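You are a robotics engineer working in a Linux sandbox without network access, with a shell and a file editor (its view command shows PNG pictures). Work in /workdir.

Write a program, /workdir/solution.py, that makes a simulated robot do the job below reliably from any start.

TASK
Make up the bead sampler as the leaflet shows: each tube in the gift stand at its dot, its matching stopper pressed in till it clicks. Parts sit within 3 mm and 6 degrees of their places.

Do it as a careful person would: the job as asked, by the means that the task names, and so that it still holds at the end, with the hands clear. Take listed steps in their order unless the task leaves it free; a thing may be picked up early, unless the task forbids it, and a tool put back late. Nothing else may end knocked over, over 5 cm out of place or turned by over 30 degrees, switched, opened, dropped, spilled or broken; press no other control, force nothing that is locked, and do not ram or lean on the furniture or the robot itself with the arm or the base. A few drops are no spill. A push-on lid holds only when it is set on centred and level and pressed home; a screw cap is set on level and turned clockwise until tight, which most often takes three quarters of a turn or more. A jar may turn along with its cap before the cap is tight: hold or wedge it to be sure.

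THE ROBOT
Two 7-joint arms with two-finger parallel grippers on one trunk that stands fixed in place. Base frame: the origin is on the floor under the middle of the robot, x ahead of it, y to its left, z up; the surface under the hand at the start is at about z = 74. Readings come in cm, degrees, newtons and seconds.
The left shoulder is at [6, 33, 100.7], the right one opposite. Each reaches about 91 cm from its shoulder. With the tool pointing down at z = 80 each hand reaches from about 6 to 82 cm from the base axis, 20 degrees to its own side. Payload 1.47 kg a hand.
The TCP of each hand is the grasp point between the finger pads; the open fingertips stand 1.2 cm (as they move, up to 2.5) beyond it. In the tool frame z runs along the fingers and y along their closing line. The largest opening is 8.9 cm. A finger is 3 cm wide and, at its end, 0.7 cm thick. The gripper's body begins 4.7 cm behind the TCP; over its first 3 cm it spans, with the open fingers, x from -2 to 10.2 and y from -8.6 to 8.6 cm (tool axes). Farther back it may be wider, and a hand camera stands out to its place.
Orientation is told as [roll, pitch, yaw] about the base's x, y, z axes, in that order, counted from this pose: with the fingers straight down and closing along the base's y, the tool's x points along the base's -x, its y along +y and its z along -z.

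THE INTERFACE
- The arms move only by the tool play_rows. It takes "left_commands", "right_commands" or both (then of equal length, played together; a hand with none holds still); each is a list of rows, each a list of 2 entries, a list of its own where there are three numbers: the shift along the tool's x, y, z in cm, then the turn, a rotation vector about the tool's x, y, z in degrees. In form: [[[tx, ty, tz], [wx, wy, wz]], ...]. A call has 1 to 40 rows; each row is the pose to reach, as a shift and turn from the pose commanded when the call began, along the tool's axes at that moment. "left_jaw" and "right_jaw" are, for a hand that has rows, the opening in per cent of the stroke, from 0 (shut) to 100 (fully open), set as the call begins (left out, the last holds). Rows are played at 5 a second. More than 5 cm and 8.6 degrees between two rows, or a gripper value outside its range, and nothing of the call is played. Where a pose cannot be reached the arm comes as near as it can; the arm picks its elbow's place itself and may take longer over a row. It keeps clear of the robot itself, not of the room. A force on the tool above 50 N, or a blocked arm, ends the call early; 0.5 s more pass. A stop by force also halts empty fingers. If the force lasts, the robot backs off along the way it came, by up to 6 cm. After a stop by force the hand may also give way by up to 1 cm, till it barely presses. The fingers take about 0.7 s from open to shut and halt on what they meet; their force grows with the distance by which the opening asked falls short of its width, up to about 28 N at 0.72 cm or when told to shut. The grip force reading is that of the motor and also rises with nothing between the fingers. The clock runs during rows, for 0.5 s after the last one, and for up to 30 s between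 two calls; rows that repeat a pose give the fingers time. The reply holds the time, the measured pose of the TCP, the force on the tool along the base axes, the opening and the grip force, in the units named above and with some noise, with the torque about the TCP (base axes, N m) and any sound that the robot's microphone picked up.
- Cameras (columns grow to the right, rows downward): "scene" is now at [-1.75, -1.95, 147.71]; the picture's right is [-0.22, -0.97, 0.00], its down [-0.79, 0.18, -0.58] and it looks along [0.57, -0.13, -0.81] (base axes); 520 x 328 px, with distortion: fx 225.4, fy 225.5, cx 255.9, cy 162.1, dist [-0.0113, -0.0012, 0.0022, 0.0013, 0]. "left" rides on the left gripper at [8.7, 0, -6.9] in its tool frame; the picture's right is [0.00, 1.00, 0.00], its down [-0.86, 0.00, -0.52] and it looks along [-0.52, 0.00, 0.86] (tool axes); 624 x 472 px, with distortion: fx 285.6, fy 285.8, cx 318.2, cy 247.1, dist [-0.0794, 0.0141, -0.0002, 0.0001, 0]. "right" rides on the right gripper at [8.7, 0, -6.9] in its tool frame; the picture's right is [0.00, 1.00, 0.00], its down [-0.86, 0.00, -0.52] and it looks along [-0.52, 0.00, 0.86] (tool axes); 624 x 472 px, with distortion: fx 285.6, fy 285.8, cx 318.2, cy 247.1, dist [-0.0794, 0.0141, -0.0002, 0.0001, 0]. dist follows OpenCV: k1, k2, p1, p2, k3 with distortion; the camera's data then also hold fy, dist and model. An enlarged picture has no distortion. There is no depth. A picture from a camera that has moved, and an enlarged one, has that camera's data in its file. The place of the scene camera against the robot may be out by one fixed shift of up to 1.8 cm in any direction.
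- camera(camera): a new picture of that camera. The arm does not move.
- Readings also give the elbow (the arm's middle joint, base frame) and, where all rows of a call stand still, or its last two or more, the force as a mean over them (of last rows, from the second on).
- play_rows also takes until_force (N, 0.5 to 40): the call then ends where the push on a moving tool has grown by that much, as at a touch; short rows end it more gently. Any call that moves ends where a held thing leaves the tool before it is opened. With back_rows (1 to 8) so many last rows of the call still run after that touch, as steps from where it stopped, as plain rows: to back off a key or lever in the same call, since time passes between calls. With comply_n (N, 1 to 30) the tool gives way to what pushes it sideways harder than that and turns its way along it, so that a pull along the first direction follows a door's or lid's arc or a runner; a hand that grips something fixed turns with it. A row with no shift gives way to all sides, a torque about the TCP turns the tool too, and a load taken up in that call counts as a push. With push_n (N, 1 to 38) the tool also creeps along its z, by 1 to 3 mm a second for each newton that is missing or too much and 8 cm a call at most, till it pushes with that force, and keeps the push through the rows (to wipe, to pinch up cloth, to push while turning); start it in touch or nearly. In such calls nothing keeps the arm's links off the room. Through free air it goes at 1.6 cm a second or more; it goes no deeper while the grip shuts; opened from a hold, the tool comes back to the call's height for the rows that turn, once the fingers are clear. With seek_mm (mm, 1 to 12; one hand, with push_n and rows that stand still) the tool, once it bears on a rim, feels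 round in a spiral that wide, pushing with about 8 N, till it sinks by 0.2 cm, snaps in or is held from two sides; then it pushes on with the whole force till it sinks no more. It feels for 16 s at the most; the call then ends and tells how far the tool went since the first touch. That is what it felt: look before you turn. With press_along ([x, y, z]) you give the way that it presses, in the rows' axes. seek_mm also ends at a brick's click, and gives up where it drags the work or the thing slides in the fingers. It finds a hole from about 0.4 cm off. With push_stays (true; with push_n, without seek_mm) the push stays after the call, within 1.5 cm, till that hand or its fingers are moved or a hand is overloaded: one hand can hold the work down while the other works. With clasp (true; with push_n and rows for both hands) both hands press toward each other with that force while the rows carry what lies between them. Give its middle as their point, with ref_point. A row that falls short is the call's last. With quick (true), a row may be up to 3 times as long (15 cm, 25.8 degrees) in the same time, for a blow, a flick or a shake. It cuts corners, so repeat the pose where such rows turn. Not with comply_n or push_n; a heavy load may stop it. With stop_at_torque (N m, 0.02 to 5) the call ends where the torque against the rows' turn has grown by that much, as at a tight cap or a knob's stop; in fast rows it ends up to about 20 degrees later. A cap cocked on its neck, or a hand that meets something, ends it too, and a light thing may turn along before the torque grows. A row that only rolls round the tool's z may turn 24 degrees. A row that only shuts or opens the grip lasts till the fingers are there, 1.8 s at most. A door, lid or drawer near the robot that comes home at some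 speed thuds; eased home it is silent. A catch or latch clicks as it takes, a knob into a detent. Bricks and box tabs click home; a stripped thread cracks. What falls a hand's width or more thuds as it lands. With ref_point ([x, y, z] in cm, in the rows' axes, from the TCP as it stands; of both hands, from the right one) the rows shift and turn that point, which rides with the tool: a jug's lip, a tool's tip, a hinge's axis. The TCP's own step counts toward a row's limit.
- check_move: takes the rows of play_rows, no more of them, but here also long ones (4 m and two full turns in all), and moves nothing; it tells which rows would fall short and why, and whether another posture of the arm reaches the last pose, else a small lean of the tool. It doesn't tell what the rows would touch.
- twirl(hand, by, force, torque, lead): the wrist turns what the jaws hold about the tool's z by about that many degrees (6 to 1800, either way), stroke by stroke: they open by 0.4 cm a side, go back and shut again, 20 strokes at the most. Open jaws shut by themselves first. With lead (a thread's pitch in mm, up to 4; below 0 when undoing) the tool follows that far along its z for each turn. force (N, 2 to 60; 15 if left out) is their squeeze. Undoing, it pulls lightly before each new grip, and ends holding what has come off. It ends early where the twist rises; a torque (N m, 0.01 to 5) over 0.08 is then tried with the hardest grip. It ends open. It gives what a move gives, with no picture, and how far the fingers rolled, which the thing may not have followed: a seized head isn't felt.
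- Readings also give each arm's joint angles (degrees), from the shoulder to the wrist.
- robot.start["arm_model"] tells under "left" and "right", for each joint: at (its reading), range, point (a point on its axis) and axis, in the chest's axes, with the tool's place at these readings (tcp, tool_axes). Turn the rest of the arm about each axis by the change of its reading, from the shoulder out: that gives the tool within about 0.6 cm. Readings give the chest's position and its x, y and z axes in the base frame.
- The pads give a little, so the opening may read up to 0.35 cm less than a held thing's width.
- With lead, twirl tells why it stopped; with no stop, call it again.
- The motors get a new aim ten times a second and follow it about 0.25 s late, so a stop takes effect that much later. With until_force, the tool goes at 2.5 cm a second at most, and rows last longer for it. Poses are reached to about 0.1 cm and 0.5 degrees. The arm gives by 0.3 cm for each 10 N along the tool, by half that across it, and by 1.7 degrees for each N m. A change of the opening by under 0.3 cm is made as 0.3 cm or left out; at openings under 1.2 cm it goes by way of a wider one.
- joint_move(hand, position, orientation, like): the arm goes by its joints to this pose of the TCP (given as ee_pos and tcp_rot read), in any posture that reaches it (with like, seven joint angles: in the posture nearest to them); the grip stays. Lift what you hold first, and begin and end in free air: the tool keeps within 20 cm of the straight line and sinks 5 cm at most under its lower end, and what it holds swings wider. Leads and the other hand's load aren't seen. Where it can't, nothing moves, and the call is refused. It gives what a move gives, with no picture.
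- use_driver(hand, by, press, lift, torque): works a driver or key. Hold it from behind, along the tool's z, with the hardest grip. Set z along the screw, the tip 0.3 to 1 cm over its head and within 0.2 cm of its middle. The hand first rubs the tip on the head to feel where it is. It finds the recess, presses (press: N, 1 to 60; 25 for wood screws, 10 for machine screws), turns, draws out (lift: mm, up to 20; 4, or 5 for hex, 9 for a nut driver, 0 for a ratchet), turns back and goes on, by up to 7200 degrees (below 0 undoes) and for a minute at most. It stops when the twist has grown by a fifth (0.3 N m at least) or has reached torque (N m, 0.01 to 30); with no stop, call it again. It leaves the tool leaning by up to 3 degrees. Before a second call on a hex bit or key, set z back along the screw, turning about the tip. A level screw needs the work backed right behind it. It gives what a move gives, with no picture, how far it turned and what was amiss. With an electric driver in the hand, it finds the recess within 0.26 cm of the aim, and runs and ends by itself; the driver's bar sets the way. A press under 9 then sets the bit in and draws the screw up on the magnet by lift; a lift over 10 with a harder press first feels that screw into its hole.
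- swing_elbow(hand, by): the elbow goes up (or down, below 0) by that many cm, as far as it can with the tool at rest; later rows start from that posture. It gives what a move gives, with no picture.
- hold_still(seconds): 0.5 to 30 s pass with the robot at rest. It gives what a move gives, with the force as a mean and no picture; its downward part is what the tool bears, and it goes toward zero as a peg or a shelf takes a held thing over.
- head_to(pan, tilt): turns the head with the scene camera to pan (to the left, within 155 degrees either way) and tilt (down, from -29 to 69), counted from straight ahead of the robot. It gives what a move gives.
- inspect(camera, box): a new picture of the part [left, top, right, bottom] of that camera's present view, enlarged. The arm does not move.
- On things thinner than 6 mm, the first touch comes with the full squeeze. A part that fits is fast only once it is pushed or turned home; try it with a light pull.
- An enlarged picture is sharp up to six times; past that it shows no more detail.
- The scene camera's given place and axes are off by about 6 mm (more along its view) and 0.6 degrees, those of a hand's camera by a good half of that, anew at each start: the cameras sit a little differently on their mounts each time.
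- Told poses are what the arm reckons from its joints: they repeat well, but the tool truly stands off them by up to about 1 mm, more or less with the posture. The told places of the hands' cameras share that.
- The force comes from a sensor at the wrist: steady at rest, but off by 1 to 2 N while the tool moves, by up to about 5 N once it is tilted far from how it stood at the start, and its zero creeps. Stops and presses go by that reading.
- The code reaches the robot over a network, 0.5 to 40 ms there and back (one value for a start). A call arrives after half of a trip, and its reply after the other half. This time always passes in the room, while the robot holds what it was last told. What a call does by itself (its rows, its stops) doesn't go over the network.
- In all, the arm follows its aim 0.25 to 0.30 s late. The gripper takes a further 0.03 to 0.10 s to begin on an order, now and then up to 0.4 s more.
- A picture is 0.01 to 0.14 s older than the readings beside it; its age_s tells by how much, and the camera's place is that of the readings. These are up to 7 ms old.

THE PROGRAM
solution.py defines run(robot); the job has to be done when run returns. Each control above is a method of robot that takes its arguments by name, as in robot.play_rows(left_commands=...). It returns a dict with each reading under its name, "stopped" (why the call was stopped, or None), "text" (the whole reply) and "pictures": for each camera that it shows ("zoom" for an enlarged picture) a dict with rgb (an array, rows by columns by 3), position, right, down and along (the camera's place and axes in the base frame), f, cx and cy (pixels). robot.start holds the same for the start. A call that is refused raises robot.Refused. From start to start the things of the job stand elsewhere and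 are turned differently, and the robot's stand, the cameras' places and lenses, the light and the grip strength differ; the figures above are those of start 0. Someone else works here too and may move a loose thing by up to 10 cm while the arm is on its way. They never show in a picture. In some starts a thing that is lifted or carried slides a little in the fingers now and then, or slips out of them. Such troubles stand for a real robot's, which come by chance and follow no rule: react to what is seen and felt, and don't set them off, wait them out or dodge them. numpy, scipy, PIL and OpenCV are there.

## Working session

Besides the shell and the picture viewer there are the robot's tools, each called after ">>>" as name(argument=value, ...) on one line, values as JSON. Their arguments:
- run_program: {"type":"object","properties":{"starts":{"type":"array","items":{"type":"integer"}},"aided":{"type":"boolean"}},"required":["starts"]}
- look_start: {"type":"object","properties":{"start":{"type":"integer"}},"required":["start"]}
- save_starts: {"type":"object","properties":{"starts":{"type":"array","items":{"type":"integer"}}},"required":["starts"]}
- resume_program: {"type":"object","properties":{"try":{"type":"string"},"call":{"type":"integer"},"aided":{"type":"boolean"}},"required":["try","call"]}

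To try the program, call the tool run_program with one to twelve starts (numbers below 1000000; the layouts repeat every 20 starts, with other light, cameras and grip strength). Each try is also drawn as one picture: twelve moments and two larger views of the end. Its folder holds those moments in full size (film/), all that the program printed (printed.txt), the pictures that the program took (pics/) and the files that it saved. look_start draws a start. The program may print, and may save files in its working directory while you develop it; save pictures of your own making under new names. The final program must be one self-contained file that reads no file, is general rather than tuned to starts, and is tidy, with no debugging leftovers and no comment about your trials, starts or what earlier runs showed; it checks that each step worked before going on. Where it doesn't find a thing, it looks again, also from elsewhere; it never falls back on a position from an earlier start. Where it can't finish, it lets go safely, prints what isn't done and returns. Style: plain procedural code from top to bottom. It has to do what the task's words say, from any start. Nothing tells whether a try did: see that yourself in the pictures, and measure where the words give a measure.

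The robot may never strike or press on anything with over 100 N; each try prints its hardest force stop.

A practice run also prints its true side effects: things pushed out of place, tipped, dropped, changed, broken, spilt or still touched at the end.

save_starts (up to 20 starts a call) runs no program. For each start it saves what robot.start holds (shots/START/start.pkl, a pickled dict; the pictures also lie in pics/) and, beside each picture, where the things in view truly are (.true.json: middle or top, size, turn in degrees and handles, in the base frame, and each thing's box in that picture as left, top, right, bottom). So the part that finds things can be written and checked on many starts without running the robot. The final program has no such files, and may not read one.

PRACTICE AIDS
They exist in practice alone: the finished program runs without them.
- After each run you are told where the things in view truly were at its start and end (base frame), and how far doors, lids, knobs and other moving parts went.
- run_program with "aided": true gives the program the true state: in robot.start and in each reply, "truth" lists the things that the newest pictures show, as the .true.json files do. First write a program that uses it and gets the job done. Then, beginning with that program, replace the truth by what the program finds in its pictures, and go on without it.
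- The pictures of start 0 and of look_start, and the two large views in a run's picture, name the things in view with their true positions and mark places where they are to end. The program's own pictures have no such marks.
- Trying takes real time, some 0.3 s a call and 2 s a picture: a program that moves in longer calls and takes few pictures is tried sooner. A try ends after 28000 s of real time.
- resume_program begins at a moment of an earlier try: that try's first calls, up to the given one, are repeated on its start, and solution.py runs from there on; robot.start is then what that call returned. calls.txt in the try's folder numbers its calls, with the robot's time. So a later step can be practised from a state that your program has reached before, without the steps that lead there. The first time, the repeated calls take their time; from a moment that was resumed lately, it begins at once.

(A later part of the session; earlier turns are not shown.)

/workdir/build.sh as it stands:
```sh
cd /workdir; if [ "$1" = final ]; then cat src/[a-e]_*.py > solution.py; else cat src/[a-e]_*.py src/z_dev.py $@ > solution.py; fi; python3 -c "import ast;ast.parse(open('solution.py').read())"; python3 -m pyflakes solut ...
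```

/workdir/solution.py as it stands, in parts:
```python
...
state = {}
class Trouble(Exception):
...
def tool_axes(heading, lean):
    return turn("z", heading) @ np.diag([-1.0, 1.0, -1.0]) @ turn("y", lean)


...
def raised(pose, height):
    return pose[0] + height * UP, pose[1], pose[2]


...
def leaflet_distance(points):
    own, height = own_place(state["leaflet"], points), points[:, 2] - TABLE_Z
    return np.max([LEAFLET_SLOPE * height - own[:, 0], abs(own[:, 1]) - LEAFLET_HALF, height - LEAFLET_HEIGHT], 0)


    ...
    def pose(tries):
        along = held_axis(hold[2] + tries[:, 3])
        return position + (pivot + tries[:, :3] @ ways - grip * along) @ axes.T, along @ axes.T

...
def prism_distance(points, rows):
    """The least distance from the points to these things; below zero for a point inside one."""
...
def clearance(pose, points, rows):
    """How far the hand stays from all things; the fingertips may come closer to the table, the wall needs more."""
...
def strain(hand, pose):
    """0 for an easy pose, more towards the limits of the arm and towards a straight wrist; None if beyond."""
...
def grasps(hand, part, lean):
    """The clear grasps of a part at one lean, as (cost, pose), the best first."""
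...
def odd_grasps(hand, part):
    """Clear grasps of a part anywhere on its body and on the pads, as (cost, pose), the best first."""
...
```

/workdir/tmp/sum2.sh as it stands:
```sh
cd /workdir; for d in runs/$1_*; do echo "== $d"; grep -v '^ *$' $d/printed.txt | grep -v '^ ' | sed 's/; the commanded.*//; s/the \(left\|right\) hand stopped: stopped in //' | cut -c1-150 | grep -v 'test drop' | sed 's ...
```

>>> run_program(starts=[612,613,614,615,616,617], aided=true)

```text
start 612: the program ran to its end; ended at 477 s after 327 calls; force stops 0; side effects: none; picture: runs/059_start612/film.png
truly, at the start (base frame, cm): red bead tube middle [51.5, 16.5, 79.2], turned -90.0 degrees; orange bead tube middle [42.6, 24.9, 78.9], turned -111.0 degrees; yellow bead tube middle [33.2, 13.0, 78.9], turned -120.0 degrees; green bead tube middle [51.5, 11.0, 79.2], turned -90.0 degrees; blue bead tube middle [51.1, 26.1, 78.9], turned -87.0 degrees; red stopper middle [36.6, -35.3, 76.2], turned 123.0 degrees; orange stopper middle [51.0, -25.0, 76.2], turned -90.0 degrees; yellow stopper middle [47.0, -30.0, 76.2], turned -90.0 degrees; green stopper middle [54.1, -36.0, 76.2], turned -157.0 degrees; blue stopper middle [33.7, -27.8, 76.2], turned -54.0 degrees; walnut gift stand middle [47.5, -7.0, 77.0], turned -90.0 degrees; cream project board middle [45.0, -7.0, 75.8], turned -90.0 degrees; leaflet middle [74.6, -17.8, 87.3], turned -92.0 degrees
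truly, at the end (base frame, cm): red bead tube middle [47.9, 1.4, 79.7], turned -91.0 degrees; orange bead tube middle [47.9, -2.8, 79.7], turned -111.0 degrees; yellow bead tube middle [47.9, -7.1, 79.7], turned -121.0 degrees; green bead tube middle [47.9, -11.2, 79.7], turned -90.0 degrees; blue bead tube middle [47.8, -15.4, 79.7], turned -57.0 degrees; red stopper middle [47.9, 1.4, 83.7], turned 123.0 degrees; orange stopper middle [47.9, -2.8, 83.7], turned -90.0 degrees; yellow stopper middle [47.9, -7.1, 83.7], turned -101.0 degrees; green stopper middle [47.9, -11.2, 83.7], turned -157.0 degrees; blue stopper middle [47.8, -15.4, 83.7], turned -54.0 degrees; leaflet middle [74.6, -17.8, 87.3], turned -92.0 degrees

start 613: the program ran to its end; ended at 468 s after 304 calls; force stops 0; side effects: none; picture: runs/059_start613/film.png
truly, at the start (base frame, cm): red bead tube middle [64.6, 14.7, 78.9], turned -179.0 degrees; orange bead tube middle [53.7, 19.9, 78.9], turned 139.0 degrees; yellow bead tube middle [48.9, 10.5, 78.9], turned 115.0 degrees; green bead tube middle [57.9, 6.5, 78.9], turned 110.0 degrees; blue bead tube middle [64.2, 20.7, 78.9], turned -139.0 degrees; red stopper middle [44.4, -42.4, 76.2], turned 138.0 degrees; orange stopper middle [57.5, -26.9, 76.2], turned -176.0 degrees; yellow stopper middle [57.0, -35.0, 76.2], turned -90.0 degrees; green stopper middle [62.3, -41.5, 76.2], turned -102.0 degrees; blue stopper middle [45.6, -24.7, 76.2], turned 94.0 degrees; walnut gift stand middle [57.5, -12.0, 77.0], turned -90.0 degrees; cream project board middle [55.0, -12.0, 75.8], turned -90.0 degrees
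truly, at the end (base frame, cm): red bead tube middle [57.9, -3.6, 79.7], turned 180.0 degrees; orange bead tube middle [57.9, -7.8, 79.7], turned 138.0 degrees; yellow bead tube middle [57.9, -12.0, 79.7], turned 114.0 degrees; green bead tube middle [57.8, -16.1, 79.7], turned 109.0 degrees; blue bead tube middle [57.8, -20.4, 79.7], turned -108.0 degrees; red stopper middle [57.9, -3.6, 83.7], turned 137.0 degrees; orange stopper middle [57.9, -7.8, 83.7], turned -26.0 degrees; yellow stopper middle [57.9, -12.0, 83.7], turned -90.0 degrees; green stopper middle [57.8, -16.1, 83.7], turned -101.0 degrees; blue stopper middle [57.8, -20.4, 83.7], turned 95.0 degrees

start 614: the program ran to its end; ended at 428 s after 294 calls; force stops 0; side effects: none; picture: runs/059_start614/film.png
truly, at the start (base frame, cm): red bead tube middle [64.7, 23.0, 78.9], turned -89.0 degrees; orange bead tube middle [52.9, 28.4, 78.9], turned 105.0 degrees; yellow bead tube middle [44.2, 21.1, 78.9], turned -32.0 degrees; green bead tube middle [61.5, 16.0, 79.2], turned -90.0 degrees; blue bead tube middle [61.0, 31.2, 78.9], turned 89.0 degrees; red stopper middle [55.3, -31.1, 76.2], turned 8.0 degrees; orange stopper middle [64.0, -13.3, 76.2], turned -94.0 degrees; yellow stopper middle [57.6, -22.4, 76.2], turned -49.0 degrees; green stopper middle [62.2, -27.7, 76.2], turned -93.0 degrees; blue stopper middle [50.6, -11.3, 76.2], turned 107.0 degrees; walnut gift stand middle [57.5, -2.0, 77.0], turned -90.0 degrees; cream project board middle [55.0, -2.0, 75.8], turned -90.0 degrees
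truly, at the end (base frame, cm): red bead tube middle [57.9, 6.4, 79.7], turned -90.0 degrees; orange bead tube middle [57.9, 2.2, 79.7], turned 104.0 degrees; yellow bead tube middle [57.9, -2.0, 79.7], turned -32.0 degrees; green bead tube middle [57.9, -6.2, 79.7], turned -90.0 degrees; blue bead tube middle [57.8, -10.4, 79.7], turned 88.0 degrees; red stopper middle [57.9, 6.4, 83.7], turned 8.0 degrees; orange stopper middle [57.9, 2.2, 83.7], turned 10.0 degrees; yellow stopper middle [57.9, -2.0, 83.7], turned -49.0 degrees; green stopper middle [57.9, -6.2, 83.7], turned -94.0 degrees; blue stopper middle [57.8, -10.4, 83.7], turned 32.0 degrees

start 615: the program ran to its end; ended at 509 s after 340 calls; force stops 0; side effects: none; picture: runs/059_start615/film.png
truly, at the start (base frame, cm): red bead tube middle [61.5, 11.5, 79.2], turned -90.0 degrees; orange bead tube middle [53.0, 14.2, 79.2], turned -90.0 degrees; yellow bead tube middle [47.5, 4.7, 78.9], turned 57.0 degrees; green bead tube middle [61.5, 6.0, 79.2], turned -90.0 degrees; blue bead tube middle [61.7, 20.7, 78.9], turned 29.0 degrees; red stopper middle [52.6, -47.4, 75.0], turned 155.0 degrees; orange stopper middle [58.5, -27.5, 76.2], turned -137.0 degrees; yellow stopper middle [58.0, -32.6, 76.2], turned 172.0 degrees; green stopper middle [61.1, -45.0, 76.2], turned 2.0 degrees; blue stopper middle [44.0, -29.3, 76.2], turned 175.0 degrees; walnut gift stand middle [57.5, -12.0, 77.0], turned -90.0 degrees; cream project board middle [55.0, -12.0, 75.8], turned -90.0 degrees
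truly, at the end (base frame, cm): red bead tube middle [57.9, -3.6, 79.7], turned -91.0 degrees; orange bead tube middle [57.9, -7.9, 79.7], turned -90.0 degrees; yellow bead tube middle [57.9, -12.0, 79.7], turned 56.0 degrees; green bead tube middle [57.9, -16.3, 79.7], turned -90.0 degrees; blue bead tube middle [57.8, -20.4, 79.7], turned 58.0 degrees; red stopper middle [57.9, -3.6, 83.7], turned 155.0 degrees; orange stopper middle [57.9, -7.9, 83.7], turned -107.0 degrees; yellow stopper middle [57.9, -12.0, 83.7], turned -177.0 degrees; green stopper middle [57.9, -16.3, 83.7], turned 3.0 degrees; blue stopper middle [57.9, -20.4, 83.7], turned 174.0 degrees

start 616: the program ran to its end; ended at 431 s after 290 calls; force stops 0; side effects: none; picture: runs/059_start616/film.png
truly, at the start (base frame, cm): red bead tube middle [56.5, 11.5, 79.2], turned -90.0 degrees; orange bead tube middle [49.7, 20.3, 78.9], turned 53.0 degrees; yellow bead tube middle [39.2, 10.7, 78.9], turned -157.0 degrees; green bead tube middle [56.5, 6.0, 79.2], turned -90.0 degrees; blue bead tube middle [55.2, 23.2, 77.7], turned -76.0 degrees; red stopper middle [45.9, -37.3, 76.2], turned 127.0 degrees; orange stopper middle [56.2, -27.9, 76.2], turned -130.0 degrees; yellow stopper middle [50.9, -33.4, 76.2], turned 51.0 degrees; green stopper middle [57.0, -40.0, 76.2], turned -90.0 degrees; blue stopper middle [42.2, -19.9, 76.2], turned 12.0 degrees; walnut gift stand middle [52.5, -12.0, 77.0], turned -90.0 degrees; cream project board middle [50.0, -12.0, 75.8], turned -90.0 degrees
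truly, at the end (base frame, cm): red bead tube middle [52.9, -3.6, 79.7], turned -90.0 degrees; orange bead tube middle [52.9, -7.9, 79.7], turned 53.0 degrees; yellow bead tube middle [52.9, -12.0, 79.7], turned -158.0 degrees; green bead tube middle [52.9, -16.2, 79.7], turned -90.0 degrees; blue bead tube middle [52.9, -20.4, 79.7], turned -46.0 degrees; red stopper middle [52.9, -3.6, 83.7], turned 127.0 degrees; orange stopper middle [52.9, -7.9, 83.7], turned -115.0 degrees; yellow stopper middle [52.9, -12.0, 83.7], turned 50.0 degrees; green stopper middle [52.9, -16.2, 83.7], turned -90.0 degrees; blue stopper middle [52.9, -20.4, 83.7], turned 12.0 degrees

start 617: the program ran to its end; ended at 500 s after 333 calls; force stops 0; side effects: none; picture: runs/059_start617/film.png
truly, at the start (base frame, cm): red bead tube middle [71.5, 16.5, 79.2], turned -90.0 degrees; orange bead tube middle [62.4, 26.9, 78.9], turned 10.0 degrees; yellow bead tube middle [62.8, 9.8, 78.9], turned 39.0 degrees; green bead tube middle [71.5, 11.0, 79.2], turned -90.0 degrees; blue bead tube middle [71.1, 28.7, 77.7], turned 129.0 degrees; red stopper middle [57.8, -34.4, 76.2], turned 119.0 degrees; orange stopper middle [72.7, -25.3, 76.2], turned -109.0 degrees; yellow stopper middle [64.4, -30.9, 76.2], turned 64.0 degrees; green stopper middle [71.3, -37.1, 76.2], turned -5.0 degrees; blue stopper middle [57.7, -19.0, 76.2], turned -46.0 degrees; walnut gift stand middle [67.5, -7.0, 77.0], turned -90.0 degrees; cream project board middle [65.0, -7.0, 75.8], turned -90.0 degrees
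truly, at the end (base frame, cm): red bead tube middle [67.9, 1.3, 79.7], turned -122.0 degrees; orange bead tube middle [67.8, -2.8, 79.7], turned 25.0 degrees; yellow bead tube middle [67.8, -7.1, 79.7], turned 61.0 degrees; green bead tube middle [67.8, -11.3, 79.7], turned -91.0 degrees; blue bead tube middle [67.7, -15.5, 79.7], turned 129.0 degrees; red stopper middle [67.9, 1.3, 83.7], turned 92.0 degrees; orange stopper middle [67.8, -2.8, 83.7], turned -64.0 degrees; yellow stopper middle [67.8, -7.1, 83.7], turned 64.0 degrees; green stopper middle [67.8, -11.3, 83.7], turned -7.0 degrees; blue stopper middle [67.7, -15.5, 83.7], turned -45.0 degrees
```

```bash
cd /workdir; sh tmp/sum2.sh 059; grep -H "GUARD\|MISPRED\|LEANT" runs/059*/printed.txt | cut -c1-220; cat tmp/drop.py; sh build.sh tmp/drop.py
```

```text
== runs/059_start612
 1 yellow stopper: it is not between the fingers.; 1 bead sampler is made up.; 1 least elbow room (8.8, 298); 1 cpu 58 mem 505;
== runs/059_start613
 1 bead sampler is made up.; 1 least elbow room (13.3, 160); 1 cpu 53 mem 481;
== runs/059_start614
 1 bead sampler is made up.; 1 least elbow room (15.6, 242); 1 cpu 49 mem 466;
== runs/059_start615
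 1 yellow stopper: it is not between the fingers.; 1 bead sampler is made up.; 1 least elbow room (15.7, 309); 1 cpu 60 mem 463;
== runs/059_start616
 1 bead sampler is made up.; 1 least elbow room (15.2, 261); 1 cpu 47 mem 465;
== runs/059_start617
 1 red stopper: it is not between the fingers.; 1 bead sampler is made up.; 1 least elbow room (9.4, 333); 1 cpu 61 mem 462;

_go=travel; _DR={}
def travel(hand,goal,gap=None,hang=0.0):
    p=state['held']
    if p and _s._getframe(1).f_code.co_name=='take_aim':
        key=p['kind'],p['colour']
        if 'rng' not in _DR: _DR['rng']=np.random.default_rng(int(state['robot'].start['pictures']['scene']['rgb'].sum()))
        rng=_DR['rng']
        if key not in _DR:
            _DR[key]=1
            if rng.random()<0.45:
                a=tool_pose(hand); way=route(hand,a,goal,hang); poses=[]
                for s,e in zip([a]+way,way): poses+=between(s,e,1.0,5.0)
                k=int(len(poses)*(0.15+0.85*rng.random()**0.7))
                if rng.random()<0.15: k=len(poses)-1
                pre=[w for w in way if any(np.allclose(w[0],q[0]) and abs(w[1]-q[1])+abs(w[2]-q[2])<1e-6 for q in poses[:k])]
                move(hand,*pre,poses[k])
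                print('DROP',key,in_hand(hand)['centre'])
                play(hand,STILL*3,4.0); play(hand,STILL*4,0.0)
                raise Trouble('test drop')
    return _go(hand,goal,gap,hang)
```

>>> run_program(starts=[618,619,628,631,639,626], aided=true)

```text
start 618: the program ran to its end; ended at 3559 s after 1543 calls; force stops 0; side effects: none; picture: runs/060_start618/film.png
truly, at the start (base frame, cm): red bead tube middle [56.5, 26.5, 79.2], turned -90.0 degrees; orange bead tube middle [40.6, 26.9, 78.9], turned 97.0 degrees; yellow bead tube middle [42.2, 19.3, 78.9], turned 143.0 degrees; green bead tube middle [56.5, 21.0, 79.2], turned -90.0 degrees; blue bead tube middle [56.5, 32.0, 79.2], turned -90.0 degrees; red stopper middle [41.2, -26.5, 76.2], turned -149.0 degrees; orange stopper middle [48.5, -19.1, 76.2], turned -116.0 degrees; yellow stopper middle [54.5, -20.9, 76.2], turned -106.0 degrees; green stopper middle [57.9, -25.3, 76.2], turned -74.0 degrees; blue stopper middle [36.4, -13.1, 76.2], turned -133.0 degrees; walnut gift stand middle [52.5, 3.0, 77.0], turned -90.0 degrees; cream project board middle [50.0, 3.0, 75.8], turned -90.0 degrees
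truly, at the end (base frame, cm): red bead tube middle [52.9, 11.3, 79.7], turned -91.0 degrees; orange bead tube middle [52.9, 7.2, 79.7], turned 106.0 degrees; yellow bead tube middle [52.9, 2.9, 79.7], turned -139.0 degrees; green bead tube middle [52.9, -1.3, 79.7], turned -90.0 degrees; blue bead tube middle [52.9, -5.4, 79.7], turned -90.0 degrees; red stopper middle [52.9, 11.3, 83.7], turned -150.0 degrees; orange stopper middle [51.4, -3.0, 79.8], turned -122.0 degrees; yellow stopper middle [52.9, 2.9, 83.7], turned -105.0 degrees; green stopper middle [52.9, -1.3, 83.7], turned -46.0 degrees; blue stopper middle [52.9, -5.4, 83.7], turned -167.0 degrees

start 619: the program ran to its end; ended at 1067 s after 603 calls; force stops 0; side effects: none; picture: runs/060_start619/film.png
truly, at the start (base frame, cm): red bead tube middle [61.5, 21.5, 79.2], turned -90.0 degrees; orange bead tube middle [52.5, 28.8, 78.9], turned -173.0 degrees; yellow bead tube middle [46.1, 14.0, 78.9], turned 126.0 degrees; green bead tube middle [61.5, 16.0, 79.2], turned -90.0 degrees; blue bead tube middle [60.5, 31.0, 78.9], turned -29.0 degrees; red stopper middle [53.5, -41.0, 75.0], turned 144.0 degrees; orange stopper middle [64.9, -14.4, 76.2], turned -53.0 degrees; yellow stopper middle [57.0, -25.0, 76.2], turned -90.0 degrees; green stopper middle [59.8, -31.4, 76.2], turned 52.0 degrees; blue stopper middle [51.7, -23.0, 76.2], turned 12.0 degrees; walnut gift stand middle [57.5, -2.0, 77.0], turned -90.0 degrees; cream project board middle [55.0, -2.0, 75.8], turned -90.0 degrees
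truly, at the end (base frame, cm): red bead tube middle [57.7, 6.4, 79.7], turned -89.0 degrees; orange bead tube middle [57.8, 2.1, 79.7], turned -172.0 degrees; yellow bead tube middle [57.9, -2.1, 79.7], turned 132.0 degrees; green bead tube middle [57.9, -6.3, 79.7], turned 126.0 degrees; blue bead tube middle [57.9, -10.5, 79.7], turned 2.0 degrees; red stopper middle [57.7, 6.4, 83.7], turned 3.0 degrees; orange stopper middle [57.8, 2.1, 83.7], turned -83.0 degrees; yellow stopper middle [57.9, -2.1, 83.7], turned -91.0 degrees; green stopper middle [57.9, -6.3, 83.7], turned 64.0 degrees; blue stopper middle [57.9, -10.5, 83.7], turned 12.0 degrees

start 628: the program ran to its end; ended at 695 s after 436 calls; force stops 0; side effects: none; picture: runs/060_start628/film.png
truly, at the start (base frame, cm): red bead tube middle [61.5, 26.5, 79.2], turned -90.0 degrees; orange bead tube middle [53.0, 29.2, 79.2], turned -90.0 degrees; yellow bead tube middle [45.5, 25.1, 78.9], turned 90.0 degrees; green bead tube middle [61.5, 21.0, 79.2], turned -90.0 degrees; blue bead tube middle [61.5, 32.0, 79.2], turned -90.0 degrees; red stopper middle [49.3, -29.3, 76.2], turned 31.0 degrees; orange stopper middle [55.4, -13.6, 76.2], turned -59.0 degrees; yellow stopper middle [57.0, -20.0, 76.2], turned -90.0 degrees; green stopper middle [59.9, -34.4, 75.0], turned -16.0 degrees; blue stopper middle [48.6, -16.1, 76.2], turned -173.0 degrees; walnut gift stand middle [57.5, 3.0, 77.0], turned -90.0 degrees; cream project board middle [55.0, 3.0, 75.8], turned -90.0 degrees
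truly, at the end (base frame, cm): red bead tube middle [57.9, 11.4, 79.7], turned -90.0 degrees; orange bead tube middle [57.9, 7.3, 79.7], turned -90.0 degrees; yellow bead tube middle [57.9, 3.0, 79.7], turned 88.0 degrees; green bead tube middle [57.9, -1.2, 79.7], turned -89.0 degrees; blue bead tube middle [57.9, -5.4, 79.7], turned -78.0 degrees; red stopper middle [57.9, 11.4, 83.7], turned 30.0 degrees; orange stopper middle [57.9, 7.3, 83.7], turned 70.0 degrees; yellow stopper middle [57.9, 3.0, 83.7], turned -90.0 degrees; green stopper middle [57.9, -1.2, 83.7], turned 153.0 degrees; blue stopper middle [57.9, -5.4, 83.7], turned -176.0 degrees

start 631: the program ran to its end; ended at 9999 s after 4097 calls; force stops 0; side effects: none; picture: runs/060_start631/film.png
truly, at the start (base frame, cm): red bead tube middle [64.8, 25.0, 78.9], turned -162.0 degrees; orange bead tube middle [52.1, 33.1, 78.9], turned 114.0 degrees; yellow bead tube middle [45.5, 25.8, 78.9], turned -173.0 degrees; green bead tube middle [64.6, 18.4, 78.9], turned -58.0 degrees; blue bead tube middle [64.3, 38.7, 77.7], turned -158.0 degrees; red stopper middle [44.6, -22.9, 76.2], turned -119.0 degrees; orange stopper middle [62.4, -16.7, 76.2], turned 155.0 degrees; yellow stopper middle [54.8, -18.4, 76.2], turned 82.0 degrees; green stopper middle [59.7, -25.0, 76.2], turned 134.0 degrees; blue stopper middle [41.1, -12.7, 76.2], turned 169.0 degrees; walnut gift stand middle [57.5, 3.0, 77.0], turned -90.0 degrees; cream project board middle [55.0, 3.0, 75.8], turned -90.0 degrees
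truly, at the end (base frame, cm): red bead tube middle [57.9, 11.5, 79.7], turned -162.0 degrees; orange bead tube middle [58.0, 7.1, 79.7], turned 132.0 degrees; yellow bead tube middle [73.1, 3.2, 75.1], turned 177.0 degrees; green bead tube middle [57.9, -1.2, 79.7], turned -56.0 degrees; blue bead tube middle [57.9, -5.4, 79.7], turned -162.0 degrees; red stopper middle [57.9, 11.5, 83.7], turned -54.0 degrees; orange stopper middle [72.8, -3.3, 75.2], turned 92.0 degrees; yellow stopper middle [54.8, -18.4, 76.2], turned 82.0 degrees; green stopper middle [57.9, -1.2, 83.7], turned 108.0 degrees; blue stopper middle [57.9, -5.4, 83.7], turned 170.0 degrees

start 639: the program ran to its end; ended at 1019 s after 589 calls; force stops 0; side effects: none; picture: runs/060_start639/film.png
truly, at the start (base frame, cm): red bead tube middle [61.5, 21.5, 79.2], turned -90.0 degrees; orange bead tube middle [52.5, 28.8, 78.9], turned -173.0 degrees; yellow bead tube middle [46.1, 14.0, 78.9], turned 126.0 degrees; green bead tube middle [61.5, 16.0, 79.2], turned -90.0 degrees; blue bead tube middle [60.5, 31.0, 78.9], turned -29.0 degrees; red stopper middle [53.5, -41.0, 75.0], turned 144.0 degrees; orange stopper middle [64.9, -14.4, 76.2], turned -53.0 degrees; yellow stopper middle [57.0, -25.0, 76.2], turned -90.0 degrees; green stopper middle [59.8, -31.4, 76.2], turned 52.0 degrees; blue stopper middle [51.7, -23.0, 76.2], turned 12.0 degrees; walnut gift stand middle [57.5, -2.0, 77.0], turned -90.0 degrees; cream project board middle [55.0, -2.0, 75.8], turned -90.0 degrees
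truly, at the end (base frame, cm): red bead tube middle [57.9, 6.5, 79.7], turned -57.0 degrees; orange bead tube middle [57.9, 2.1, 79.7], turned -173.0 degrees; yellow bead tube middle [57.9, -2.1, 79.7], turned 125.0 degrees; green bead tube middle [57.9, -6.2, 79.7], turned -90.0 degrees; blue bead tube middle [57.9, -10.4, 79.7], turned -131.0 degrees; red stopper middle [57.9, 6.5, 83.7], turned 100.0 degrees; orange stopper middle [57.9, 2.1, 83.7], turned 23.0 degrees; yellow stopper middle [57.9, -2.1, 83.7], turned -90.0 degrees; green stopper middle [57.9, -6.2, 83.7], turned 45.0 degrees; blue stopper middle [57.9, -10.4, 83.7], turned -159.0 degrees

start 626: the program ran to its end; ended at 860 s after 507 calls; force stops 0; side effects: none; picture: runs/060_start626/film.png
truly, at the start (base frame, cm): red bead tube middle [71.5, 16.5, 79.2], turned -90.0 degrees; orange bead tube middle [52.2, 15.9, 78.9], turned 124.0 degrees; yellow bead tube middle [56.4, 9.3, 78.9], turned 71.0 degrees; green bead tube middle [67.8, 9.6, 78.9], turned 28.0 degrees; blue bead tube middle [71.5, 22.0, 79.2], turned -90.0 degrees; red stopper middle [54.3, -33.9, 76.2], turned 142.0 degrees; orange stopper middle [67.8, -21.8, 76.2], turned -109.0 degrees; yellow stopper middle [67.0, -30.0, 76.2], turned -90.0 degrees; green stopper middle [69.5, -42.7, 75.0], turned -12.0 degrees; blue stopper middle [59.4, -17.8, 76.2], turned -102.0 degrees; walnut gift stand middle [67.5, -7.0, 77.0], turned -90.0 degrees; cream project board middle [65.0, -7.0, 75.8], turned -90.0 degrees
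truly, at the end (base frame, cm): red bead tube middle [68.1, 1.4, 79.7], turned -121.0 degrees; orange bead tube middle [68.1, -2.8, 79.7], turned 114.0 degrees; yellow bead tube middle [68.0, -7.0, 79.7], turned 74.0 degrees; green bead tube middle [68.0, -11.2, 79.7], turned 60.0 degrees; blue bead tube middle [68.0, -15.4, 79.7], turned -90.0 degrees; red stopper middle [68.1, 1.4, 83.7], turned 54.0 degrees; orange stopper middle [68.1, -2.8, 83.7], turned 56.0 degrees; yellow stopper middle [68.0, -7.0, 83.7], turned -90.0 degrees; green stopper middle [68.0, -11.2, 83.7], turned -12.0 degrees; blue stopper middle [68.0, -15.4, 83.7], turned -102.0 degrees
```

```bash
cd /workdir; sh tmp/sum2.sh 060; grep -H "GUARD\|MISPRED\|LEANT" runs/060*/printed.txt | cut -c1-220
```

```text
== runs/060_start618
 1 d:green tube; 1 d:yellow tube; 1 d:orange tube; 1 d:orange stopper; 9 orange stopper: no hand has a clear way to it.; 1 d:green stopper; 1 d:blue stopper; 1 blue stopper: it is not between the fingers.; 20 orange stopper: no hand has a clear way to it.; 1 Not done: orange stopper.; 1 least elbow room (5.7, 1445); 1 cpu 1355 mem 537;
== runs/060_start619
 1 d:green tube; 1 d:yellow tube; 1 d:red stopper; 3 red stopper: no hand has a clear way to it.; 1 d:green stopper; 1 green stopper: it is not between the fingers.; 1 bead sampler is made up.; 1 least elbow room (6.3, 376); 1 cpu 210 mem 462;
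== runs/060_start626
 1 d:green tube; 1 d:yellow tube; 1 d:orange tube; 1 d:red stopper; 1 bead sampler is made up.; 1 least elbow room (8.4, 5); 1 cpu 121 mem 466;
== runs/060_start628
 1 d:blue tube; 1 d:green tube; 1 d:red tube; 1 d:orange stopper; 1 d:green stopper; 1 blue stopper: it is no longer where it was.; 1 bead sampler is made up.; 1 least elbow room (6.0, 346); 1 cpu 87 mem 462;
== runs/060_start631
 1 d:blue tube; 1 d:yellow tube; 9 yellow tube: no hand has a clear way to it.; 1 d:orange tube; 20 yellow tube: no hand has a clear way to it.; 1 d:red stopper; 1 d:orange stopper; 9 orange stopper: no hand has a clear way to it.; 10 yellow tube: no hand has a clear way to it.; 1 d:green stopper; 10 orange stopper: no hand has a clear way to it.; 10 yellow tube: no hand has a clear way to it.; 10 orange stopper: no hand has a clear way to it.; 10 yellow tube: no hand has a clear way to it.; 1 Not done: yellow tube, orange stopper, yellow stopper.; 1 least elbow room (5.5, 1405); 1 cpu 3962 mem 583;
== runs/060_start639
 1 d:blue tube; 1 blue tube: row 13 (left hand): the held thing left the tool; 1 d:yellow tube; 1 d:red tube; 1 d:green stopper; 1 d:blue stopper; 1 bead sampler is made up.; 1 least elbow room (5.5, 472); 1 cpu 152 mem 464;
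runs/060_start639/printed.txt:      #467 GUARD right swung 2 of 2 [ 23.81 -44.71 121.61] -> [ 23.87 -41.01 123.09] [8.3 6.8] [-32.8  32.6  35.1]
```

```bash
cd /workdir; grep "look_into" runs/060_start631/printed.txt | grep "yellow tube\|orange stopper" | awk 'NR<=4 || NR%14==0' | cut -c1-200; grep "look_into orange stopper" runs/060_start618/printed.txt | awk 'NR<=3 || NR%10==0' | cut -c1-200; grep "look_into red stopper\|plan_to" runs/060_start619/printed.txt | sed -n 10,32p | cut -c1-200; grep find_workplace runs/060_start631/printed.txt; ls runs/060_start631/pics | wc -l; grep -n "look_into orange stopper" runs/060_start631/printed.txt | sed -n 3p | cut -c1-40
```

```text
  #104 163s look_into yellow tube [45.6  25.87 79.01] ax[0. 0. 1.] o0.80 t0.62 m1.42 TRUE ([45.5, 25.8, 78.9], 0) [0.4]
  #121 192s look_into yellow tube [58.19  1.32 79.73] ax[0. 0. 1.] o0.09 t0.00 m0.00 TRUE ([73.1, 3.2, 75.1], 90) [3.1]
  #135 233s look_into yellow tube [73.18  3.27 75.32] ax[-0.06 -1.    0.04] o0.57 t0.44 m0.75 TRUE ([73.1, 3.2, 75.1], 90) [3.0]
  #141 249s look_into yellow tube [73.21  3.27 75.26] ax[-0.05 -1.    0.03] o0.55 t0.44 m0.71 TRUE ([73.1, 3.2, 75.1], 90) [3.0]
  #347 763s look_into yellow tube [73.17  3.27 75.31] ax[-0.06 -1.    0.04] o0.55 t0.43 m0.69 TRUE ([73.1, 3.2, 75.1], 90) [6.5]
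  #729 1657s look_into yellow tube [73.16  3.26 75.35] ax[-0.06 -1.    0.04] o0.57 t0.43 m0.74 TRUE ([73.1, 3.2, 75.1], 90) [3.7]
  #1064 2520s look_into yellow tube [84.94 47.46 77.75] ax[0. 0. 1.] o0.01 t0.00 m0.00 TRUE ([73.1, 3.2, 75.1], 90) [2.7]
  #1424 3428s look_into yellow tube [73.2   3.26 75.32] ax[-0.06 -1.    0.04] o0.57 t0.45 m0.76 TRUE ([73.1, 3.2, 75.1], 90) [3.8]
  #1782 4232s look_into orange stopper [72.77 -3.22 75.29] ax[-1.   -0.01 -0.01] o0.72 t0.97 m0.89 TRUE ([72.8, -3.3, 75.2], 90) [4.0]
  #2077 4970s look_into yellow tube [73.19  3.24 75.34] ax[-0.06 -1.    0.06] o0.57 t0.50 m0.79 TRUE ([73.1, 3.2, 75.1], 90) [6.9]
  #2439 5861s look_into orange stopper [72.75 -3.21 75.27] ax[-1.   -0.01 -0.  ] o0.71 t0.97 m0.87 TRUE ([72.8, -3.3, 75.2], 90) [8.6]
  #2759 6639s look_into orange stopper [61.55 21.02 76.81] ax[0. 0. 1.] o0.77 t0.03 m0.00 TRUE ([72.8, -3.3, 75.2], 90) [3.7]
  #3039 7355s look_into yellow tube [86.71 48.3  77.79] ax[0. 0. 1.] o0.01 t0.00 m0.00 TRUE ([73.1, 3.2, 75.1], 90) [3.4]
  #3368 8181s look_into orange stopper [61.64 32.12 76.78] ax[0. 0. 1.] o0.71 t0.04 m0.00 TRUE ([72.8, -3.3, 75.2], 90) [3.6]
  #3726 9029s look_into yellow tube [86.71 49.86 77.75] ax[0. 0. 1.] o0.01 t0.00 m0.00 TRUE ([73.1, 3.2, 75.1], 90) [2.7]
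  #4095 9988s look_into yellow tube [73.21  3.29 75.19] ax[-0.05 -1.    0.02] o0.56 t0.33 m0.63 TRUE ([73.1, 3.2, 75.1], 90) [8.1]
  #272 458s look_into orange stopper [ 48.48 -19.15  76.29] ax[0. 0. 1.] o0.83 t0.95 m1.05 TRUE ([48.5, -19.1, 76.2], 0) [0.5]
  #293 497s look_into orange stopper [51.18 -3.15 80.08] ax[-0.37 -0.35  0.86] o0.78 t0.92 m0.96 TRUE ([51.2, -3.0, 80.1], 32) [9.8]
  #299 516s look_into orange stopper [51.17 -3.12 80.16] ax[-0.39 -0.35  0.85] o0.78 t0.94 m0.97 TRUE ([51.2, -3.0, 80.1], 32) [5.9]
  #507 953s look_into orange stopper [52.95  8.4  82.31] ax[-0.19 -0.53  0.82] o0.54 t0.11 m0.20 TRUE ([51.2, -3.0, 80.1], 32) [3.1]
  #982 2014s look_into orange stopper [51.35 -3.02 79.91] ax[0. 0. 1.] o0.83 t0.80 m0.98 TRUE ([51.4, -3.0, 79.8], 0) [6.2]
  #1270 2807s look_into orange stopper [51.35 -3.02 79.89] ax[0. 0. 1.] o0.83 t0.88 m1.01 TRUE ([51.4, -3.0, 79.8], 0) [5.0]
  #192 313s plan_to_seat (left, ([52.41 28.89 82.46], 90.00, 0.00), ([58.03  2.28 83.35], 90.00, 0.00)) [0.9]
  #213 341s plan_to_seat (left, ([61.41 21.61 82.79], 90.00, 0.00), ([57.97  6.38 83.35], 90.00, 0.00)) [0.9]
  #247 389s look_into red stopper [ 53.68 -41.04  75.09] ax[-0. -0. -1.] o0.85 t0.97 m1.10 TRUE ([53.5, -41.0, 75.0], 180) [0.5]
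  #247 389s plan_to_seat None [3.3]
  #248 389s plan_to_turn (right, ([ 53.76 -41.34  76.93], -75.00, -10.00), ([46.22  2.48 77.89], -240.00, 62.00)) [11.9]
  #275 456s look_into red stopper [46.97  1.96 76.32] ax[ 0.56 -0.73  0.4 ] o0.79 t0.95 m0.99 TRUE ([47.0, 1.9, 76.4], 66) [5.7]
  #276 456s plan_to_seat (left, ([47.51  1.26 78.24], 127.54, -15.00), ([58.05  7.79 85.23], 90.00, 51.16)) [0.7]
  #277 456s plan_to_turn (left, ([47.51  1.26 78.24], 127.54, -15.00), ([65.45 11.12 78.08], 90.00, 51.16)) [1.6]
  #295 492s look_into red stopper [65.5   9.86 76.18] ax[0. 0. 1.] o0.88 t0.73 m1.00 TRUE ([65.5, 9.8, 76.2], 0) [3.2]
  #296 492s plan_to_seat (left, ([65.5   9.86 78.43], 150.00, 0.00), ([58.05  6.38 85.9 ], 90.00, 0.00)) [2.4]
  #322 546s look_into red stopper [62.3   7.33 76.16] ax[0. 0. 1.] o0.89 t0.97 m1.18 TRUE ([62.3, 7.2, 76.2], 0) [4.0]
  #322 546s plan_to_seat None [6.1]
  #322 546s plan_to_turn None [11.1]
  #322 546s plan_to_shift None [1.3]
  #328 576s look_into red stopper [62.28  7.28 76.21] ax[0. 0. 1.] o0.86 t0.97 m1.11 TRUE ([62.3, 7.2, 76.2], 0) [0.6]
  #328 576s plan_to_seat None [6.2]
  #328 576s plan_to_turn None [10.9]
  #328 576s plan_to_shift None [1.3]
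  #334 605s look_into red stopper [62.31  7.26 76.24] ax[0. 0. 1.] o0.89 t0.97 m1.17 TRUE ([62.3, 7.2, 76.2], 0) [0.6]
  #334 605s plan_to_seat None [5.8]
  #334 605s plan_to_turn None [11.8]
  #334 605s plan_to_shift None [1.6]
  #387 713s look_into red stopper [54.82  6.35 78.07] ax[0.99 0.01 0.12] o0.46 t0.24 m0.22 TRUE ([62.3, 7.2, 76.2], 0) [6.0]
  #4 6s find_workplace (array([53.93,  2.65,  0.46]), array([74.27, 13.74, -0.79])) [0.1]
3376
501:  #1508 3586s look_into orange stopp
```

View /workdir/runs/060_start631/film.png

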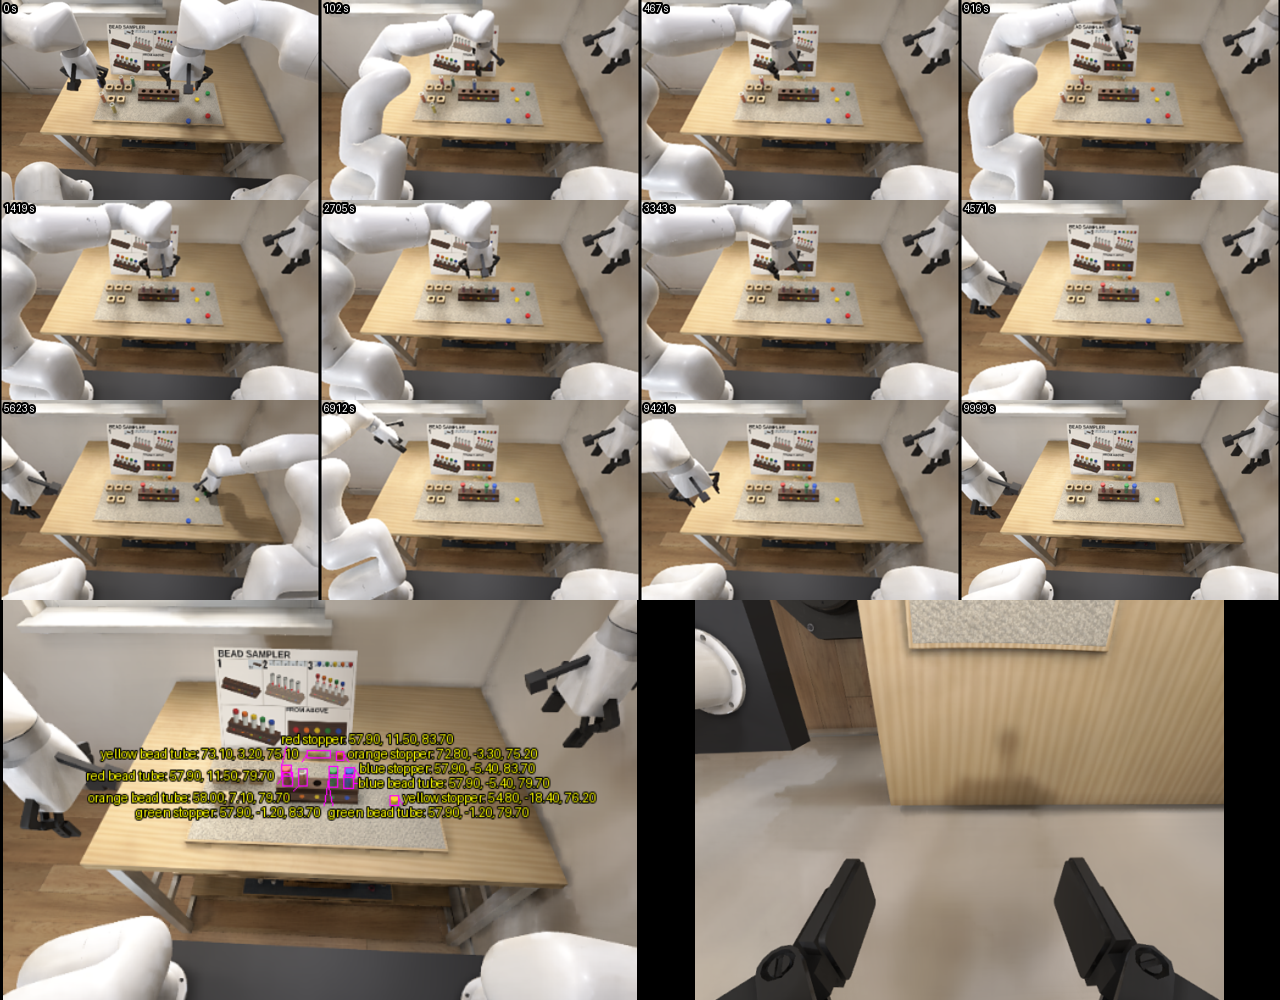

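```bash
cd /workdir; sh build.sh final; grep -n "def find_leaflet" -A22 src/*.py | cut -d- -f3-; grep -n "def hidden_share" -A14 src/*.py | cut -d- -f3-; sed -n '/#387/,+14p' runs/060_start619/printed.txt | cut -c1-190; cat > tmp/corner.py <<'EOF'
import sys; sys.path.insert(0,'/workdir')
import solution as s, pickle, numpy as np, time
np.set_printoptions(precision=2,suppress=True,linewidth=200)
class Rb: pass
r=Rb(); r.start=pickle.load(open('/workdir/shots/0/start.pkl','rb'))
def load(run,n):
    L=pickle.load(open(f'/workdir/runs/{run}/log.pkl','rb'))
    e=[x for x in L if x['n']>=n][0]; s.state.update(e['state']); s.state.update(robot=r,reading=r.start)
s.can_follow=lambda *a:True; s.take_turn=lambda h:None; s.route=lambda *a:[]
CASES=[('060_start631',137,('tube','yellow')),('060_start631',1784,('stopper','orange')),('060_start618',295,('stopper','orange')),('060_start618',984,('stopper','orange')),('060_start619',324,('stopper','red'))]
if __name__=='__main__':
  for run,n,key in CASES:
    load(run,n); p=s.state['parts'][key]; print(run,key,p['centre'],p['axis'],'board',s.state['board'],'stand',s.state['stand'],'leaflet',s.state['leaflet'])
    pc=s.pose_cost; rec=[]
    def spy(hand,pose,points,rows):
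        st=[s.strain(hand,pose),s.strain(hand,s.raised(pose,max(0,s.CLEAR_Z+6-pose[0][2])))]
        if None not in st:
            ax=s.tool_axes(*pose[1:]); f,re=(pose[0]+c@ax.T for c in points); ev=np.vstack([f,re])
            fl=np.array([(*s.state["board"], *s.BOARD_HALF, 0, s.BOARD_Z), (0, 0, 0, 500, 500, 0, s.TABLE_Z)])
            rec.append((s.clearance(pose,points,rows),hand,pose,np.array([s.prism_distance(f,rows),s.prism_distance(re,rows),6*s.prism_distance(f,fl),s.prism_distance(re,fl)-.3,s.leaflet_distance(ev).min()-1])))
        return None
    s.pose_cost=spy
    for name,f in (('plain',lambda h:[s.grasps(h,p,l) for l in s.LEANS]),('odd',lambda h:s.odd_grasps(h,p))):
        rec.clear()
        for h in s.SIDE: f(h)
        rec.sort(key=lambda x:-x[0]); print(' ',name,len(rec))
        for x in rec[:3]: print('    %.2f'%x[0],x[1],x[2][0],round(x[2][1]),x[2][2],x[3])
    s.pose_cost=pc
EOF
python3 tmp/corner.py
```

```text
src/c_see.py:195:def find_leaflet(view, board):
    """The pose of the middle of the leaflet's front foot, and how clearly that shows."""
    def score(poses, blur):
        band = 0.7 + blur
        sides = [(rise, side) for rise in np.linspace(2, 9, 8) for side in (-1, 1)]
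        foot = np.linspace(-19, 19, 16)
        inner = [(LEAFLET_SLOPE * band, y, TABLE_Z + band) for y in foot]
        inner += [(LEAFLET_SLOPE * rise, side * (LEAFLET_HALF - band), TABLE_Z + rise) for rise, side in sides]
        outer = [(-min(band, 1.2), y, TABLE_Z) for y in foot]
        outer += [(LEAFLET_SLOPE * rise, side * (LEAFLET_HALF + band), TABLE_Z + rise) for rise, side in sides]
        return contrast([view], greyness, poses, inner, outer, 0.25)
    return search(score, (*placed(board, (20.0, 0, 0))[:2], board[2]), (2.5, 9.0, 5.0), blur=2.0, count=600)


def take_white(views, board):
    """Notes the colour of the felt as this camera sees it."""
    felt = placed(board, box_points((-13, 13), (-32, 32), (BOARD_Z, BOARD_Z), 1.5))
    colours = []
    for view in views:
        pixels = project(view, felt)
        colours.append(sample(blurred(view["rgb"], 2.0), pixels)[sample(view["free"], pixels) > 0.99])
    colours = np.vstack(colours)
    colours = colours[(colours.max(1) < 250) & (colours[:, 1] > 0.7 * np.median(colours[:, 1]))]
src/c_tparts.py:88:def hidden_share(eye, part):
    """How much of the part lies behind other things, as seen from the eye."""
    rows, steps = prisms((part["kind"], part["colour"])), np.linspace(1.2, 12.0, 22)[:, None]
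    points = [point for point in np.linspace(*ends_of(part), 4) if point[2] > hidden_below(point) + 0.5]
    shares = [ramp(prism_distance(point + steps * unit(eye - point), rows), 0.8, -0.4) for point in points]
    return np.mean(shares or [1.0])


def showing(views, part):
    """The four steepest views among those that have the freest sight of the part."""
    views = [view for view in views if sample(view["free"], project(view, part["centre"][None]))[0] > 0.99]
    shares = [hidden_share(view["position"], part) for view in views]
    views = [view for view, share in zip(views, shares) if share < min(shares) + 0.3]
    return sorted(views, key=lambda view: unit(part["centre"] - view["position"])[2])[:4]

  #387 713s closest_fit red stopper [54.82  6.35 78.07] ax[0.99 0.01 0.12] o0.46 t0.24 m0.22 [5.8]
  #387 713s look_into red stopper [54.82  6.35 78.07] ax[0.99 0.01 0.12] o0.46 t0.24 m0.22 TRUE ([62.3, 7.2, 76.2], 0) [6.0]
  #387 713s search_views None [1.7]
  #395 732s search_views red stopper [62.12  6.37 78.33] ax[0.5  0.06 0.86] o0.58 t0.44 m0.43 [5.2]
  #404 752s look_into red stopper [62.28  7.27 76.24] ax[0. 0. 1.] o0.89 t0.97 m1.16 TRUE ([62.3, 7.2, 76.2], 0) [5.5]
  #404 752s plan_to_seat None [5.8]
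  #404 752s plan_to_turn None [11.5]
  #405 752s plan_to_shift (left, ([63.38  7.27 78.34], 180.00, 0.00), ([48.16 12.49 78.45], 180.00, 0.00)) [1.5]
  #407 778s lower False [ 0.01 -0.04 -0.06] F[ 0.6 -0.5  0. ] [0.0]
  #409 782s lower False [ 0.01  0.01 -0.04] F[ 0.6 -0.5 -0.2] [0.0]
  #412 790s lower False [ 0.02  0.05 -0.01] F[ 0.3 -0.2 -0.1] [0.0]
  #413 794s lower True [-0.02  0.01  1.39] F[ 0.5 -0.5  0.3] [0.0]
  #419 803s look_into red stopper [47.09 12.58 76.17] ax[0. 0. 1.] o0.87 t0.69 m0.97 TRUE ([47.1, 12.5, 76.2], 0) [3.4]
  #420 803s plan_to_seat (left, ([47.09 12.58 78.42], 90.00, 0.00), ([58.06  6.4  85.9 ], 90.00, 0.00)) [2.0]
  #422 813s lower False [ 0.09 -0.05 -0.01] F[ 0.7  0.  -0.2] [0.0]
060_start631 ('tube', 'yellow') [73.18  3.27 75.32] [-0.06 -1.    0.04] board [55.08  3.05 -0.17] stand [57.67  2.99  0.07] leaflet [74.27 13.74 -0.79]
  plain 97
    -3.98 right [72.93 -0.94 76.27] -93 65.0 [ 8.16  3.85 -1.05  0.34 -3.98]
    -3.98 right [72.94 -0.68 76.81] -93 65.0 [ 8.17  4.06  1.27  0.51 -3.98]
    -4.01 right [72.91 -1.16 75.9 ] -93 60.0 [ 8.14  4.15 -3.87  0.17 -4.01]
  odd 147
    -0.39 left [71.87  3.34 76.43] -3 -10.0 [ 8.31  2.46  1.23  2.28 -0.39]
    -0.41 left [71.7   3.35 76.19] -3 -20.0 [ 7.73  0.51  0.36  1.75 -0.41]
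    -0.41 right [71.7   3.35 76.19] -3 -20.0 [ 7.73  0.51  0.36  1.75 -0.41]Traceback (most recent call last):
  File "/workdir/tmp/corner.py", line 13, in <module>
    load(run,n); p=s.state['parts'][key]; print(run,key,p['centre'],p['axis'],'board',s.state['board'],'stand',s.state['stand'],'leaflet',s.state['leaflet'])
                   ~~~~~~~~~~~~~~~~^^^^^
KeyError: ('stopper', 'orange')
```

```bash
cd /workdir; ls; wc -l solution.py src/*.py; cat build.sh; python3 tmp/lint.py; ls runs | tail -20
```

```text
build.sh
lib0.py
pics
runs
shots
solution.py
src
start0
tmp
  1906 solution.py
   100 src/a_head.py
   111 src/aided.py
   257 src/b_move.py
   317 src/c_see.py
   335 src/c_tparts.py
   344 src/d_plan.py
   553 src/e_work.py
    87 src/z_dev.py
  4010 total
cd /workdir; if [ "$1" = final ]; then cat src/[a-e]_*.py > solution.py; else cat src/[a-e]_*.py src/z_dev.py $@ > solution.py; fi; python3 -c "import ast;ast.parse(open('solution.py').read())"; python3 -m pyflakes solution.py 2>/dev/null
unused run
undefined set()
1907 lines
057_start604
057_start605
058_start606
058_start607
058_start608
058_start609
058_start610
058_start611
059_start612
059_start613
059_start614
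059_start615
059_start616
059_start617
060_start618
060_start619
060_start626
060_start628
060_start631
060_start639
```

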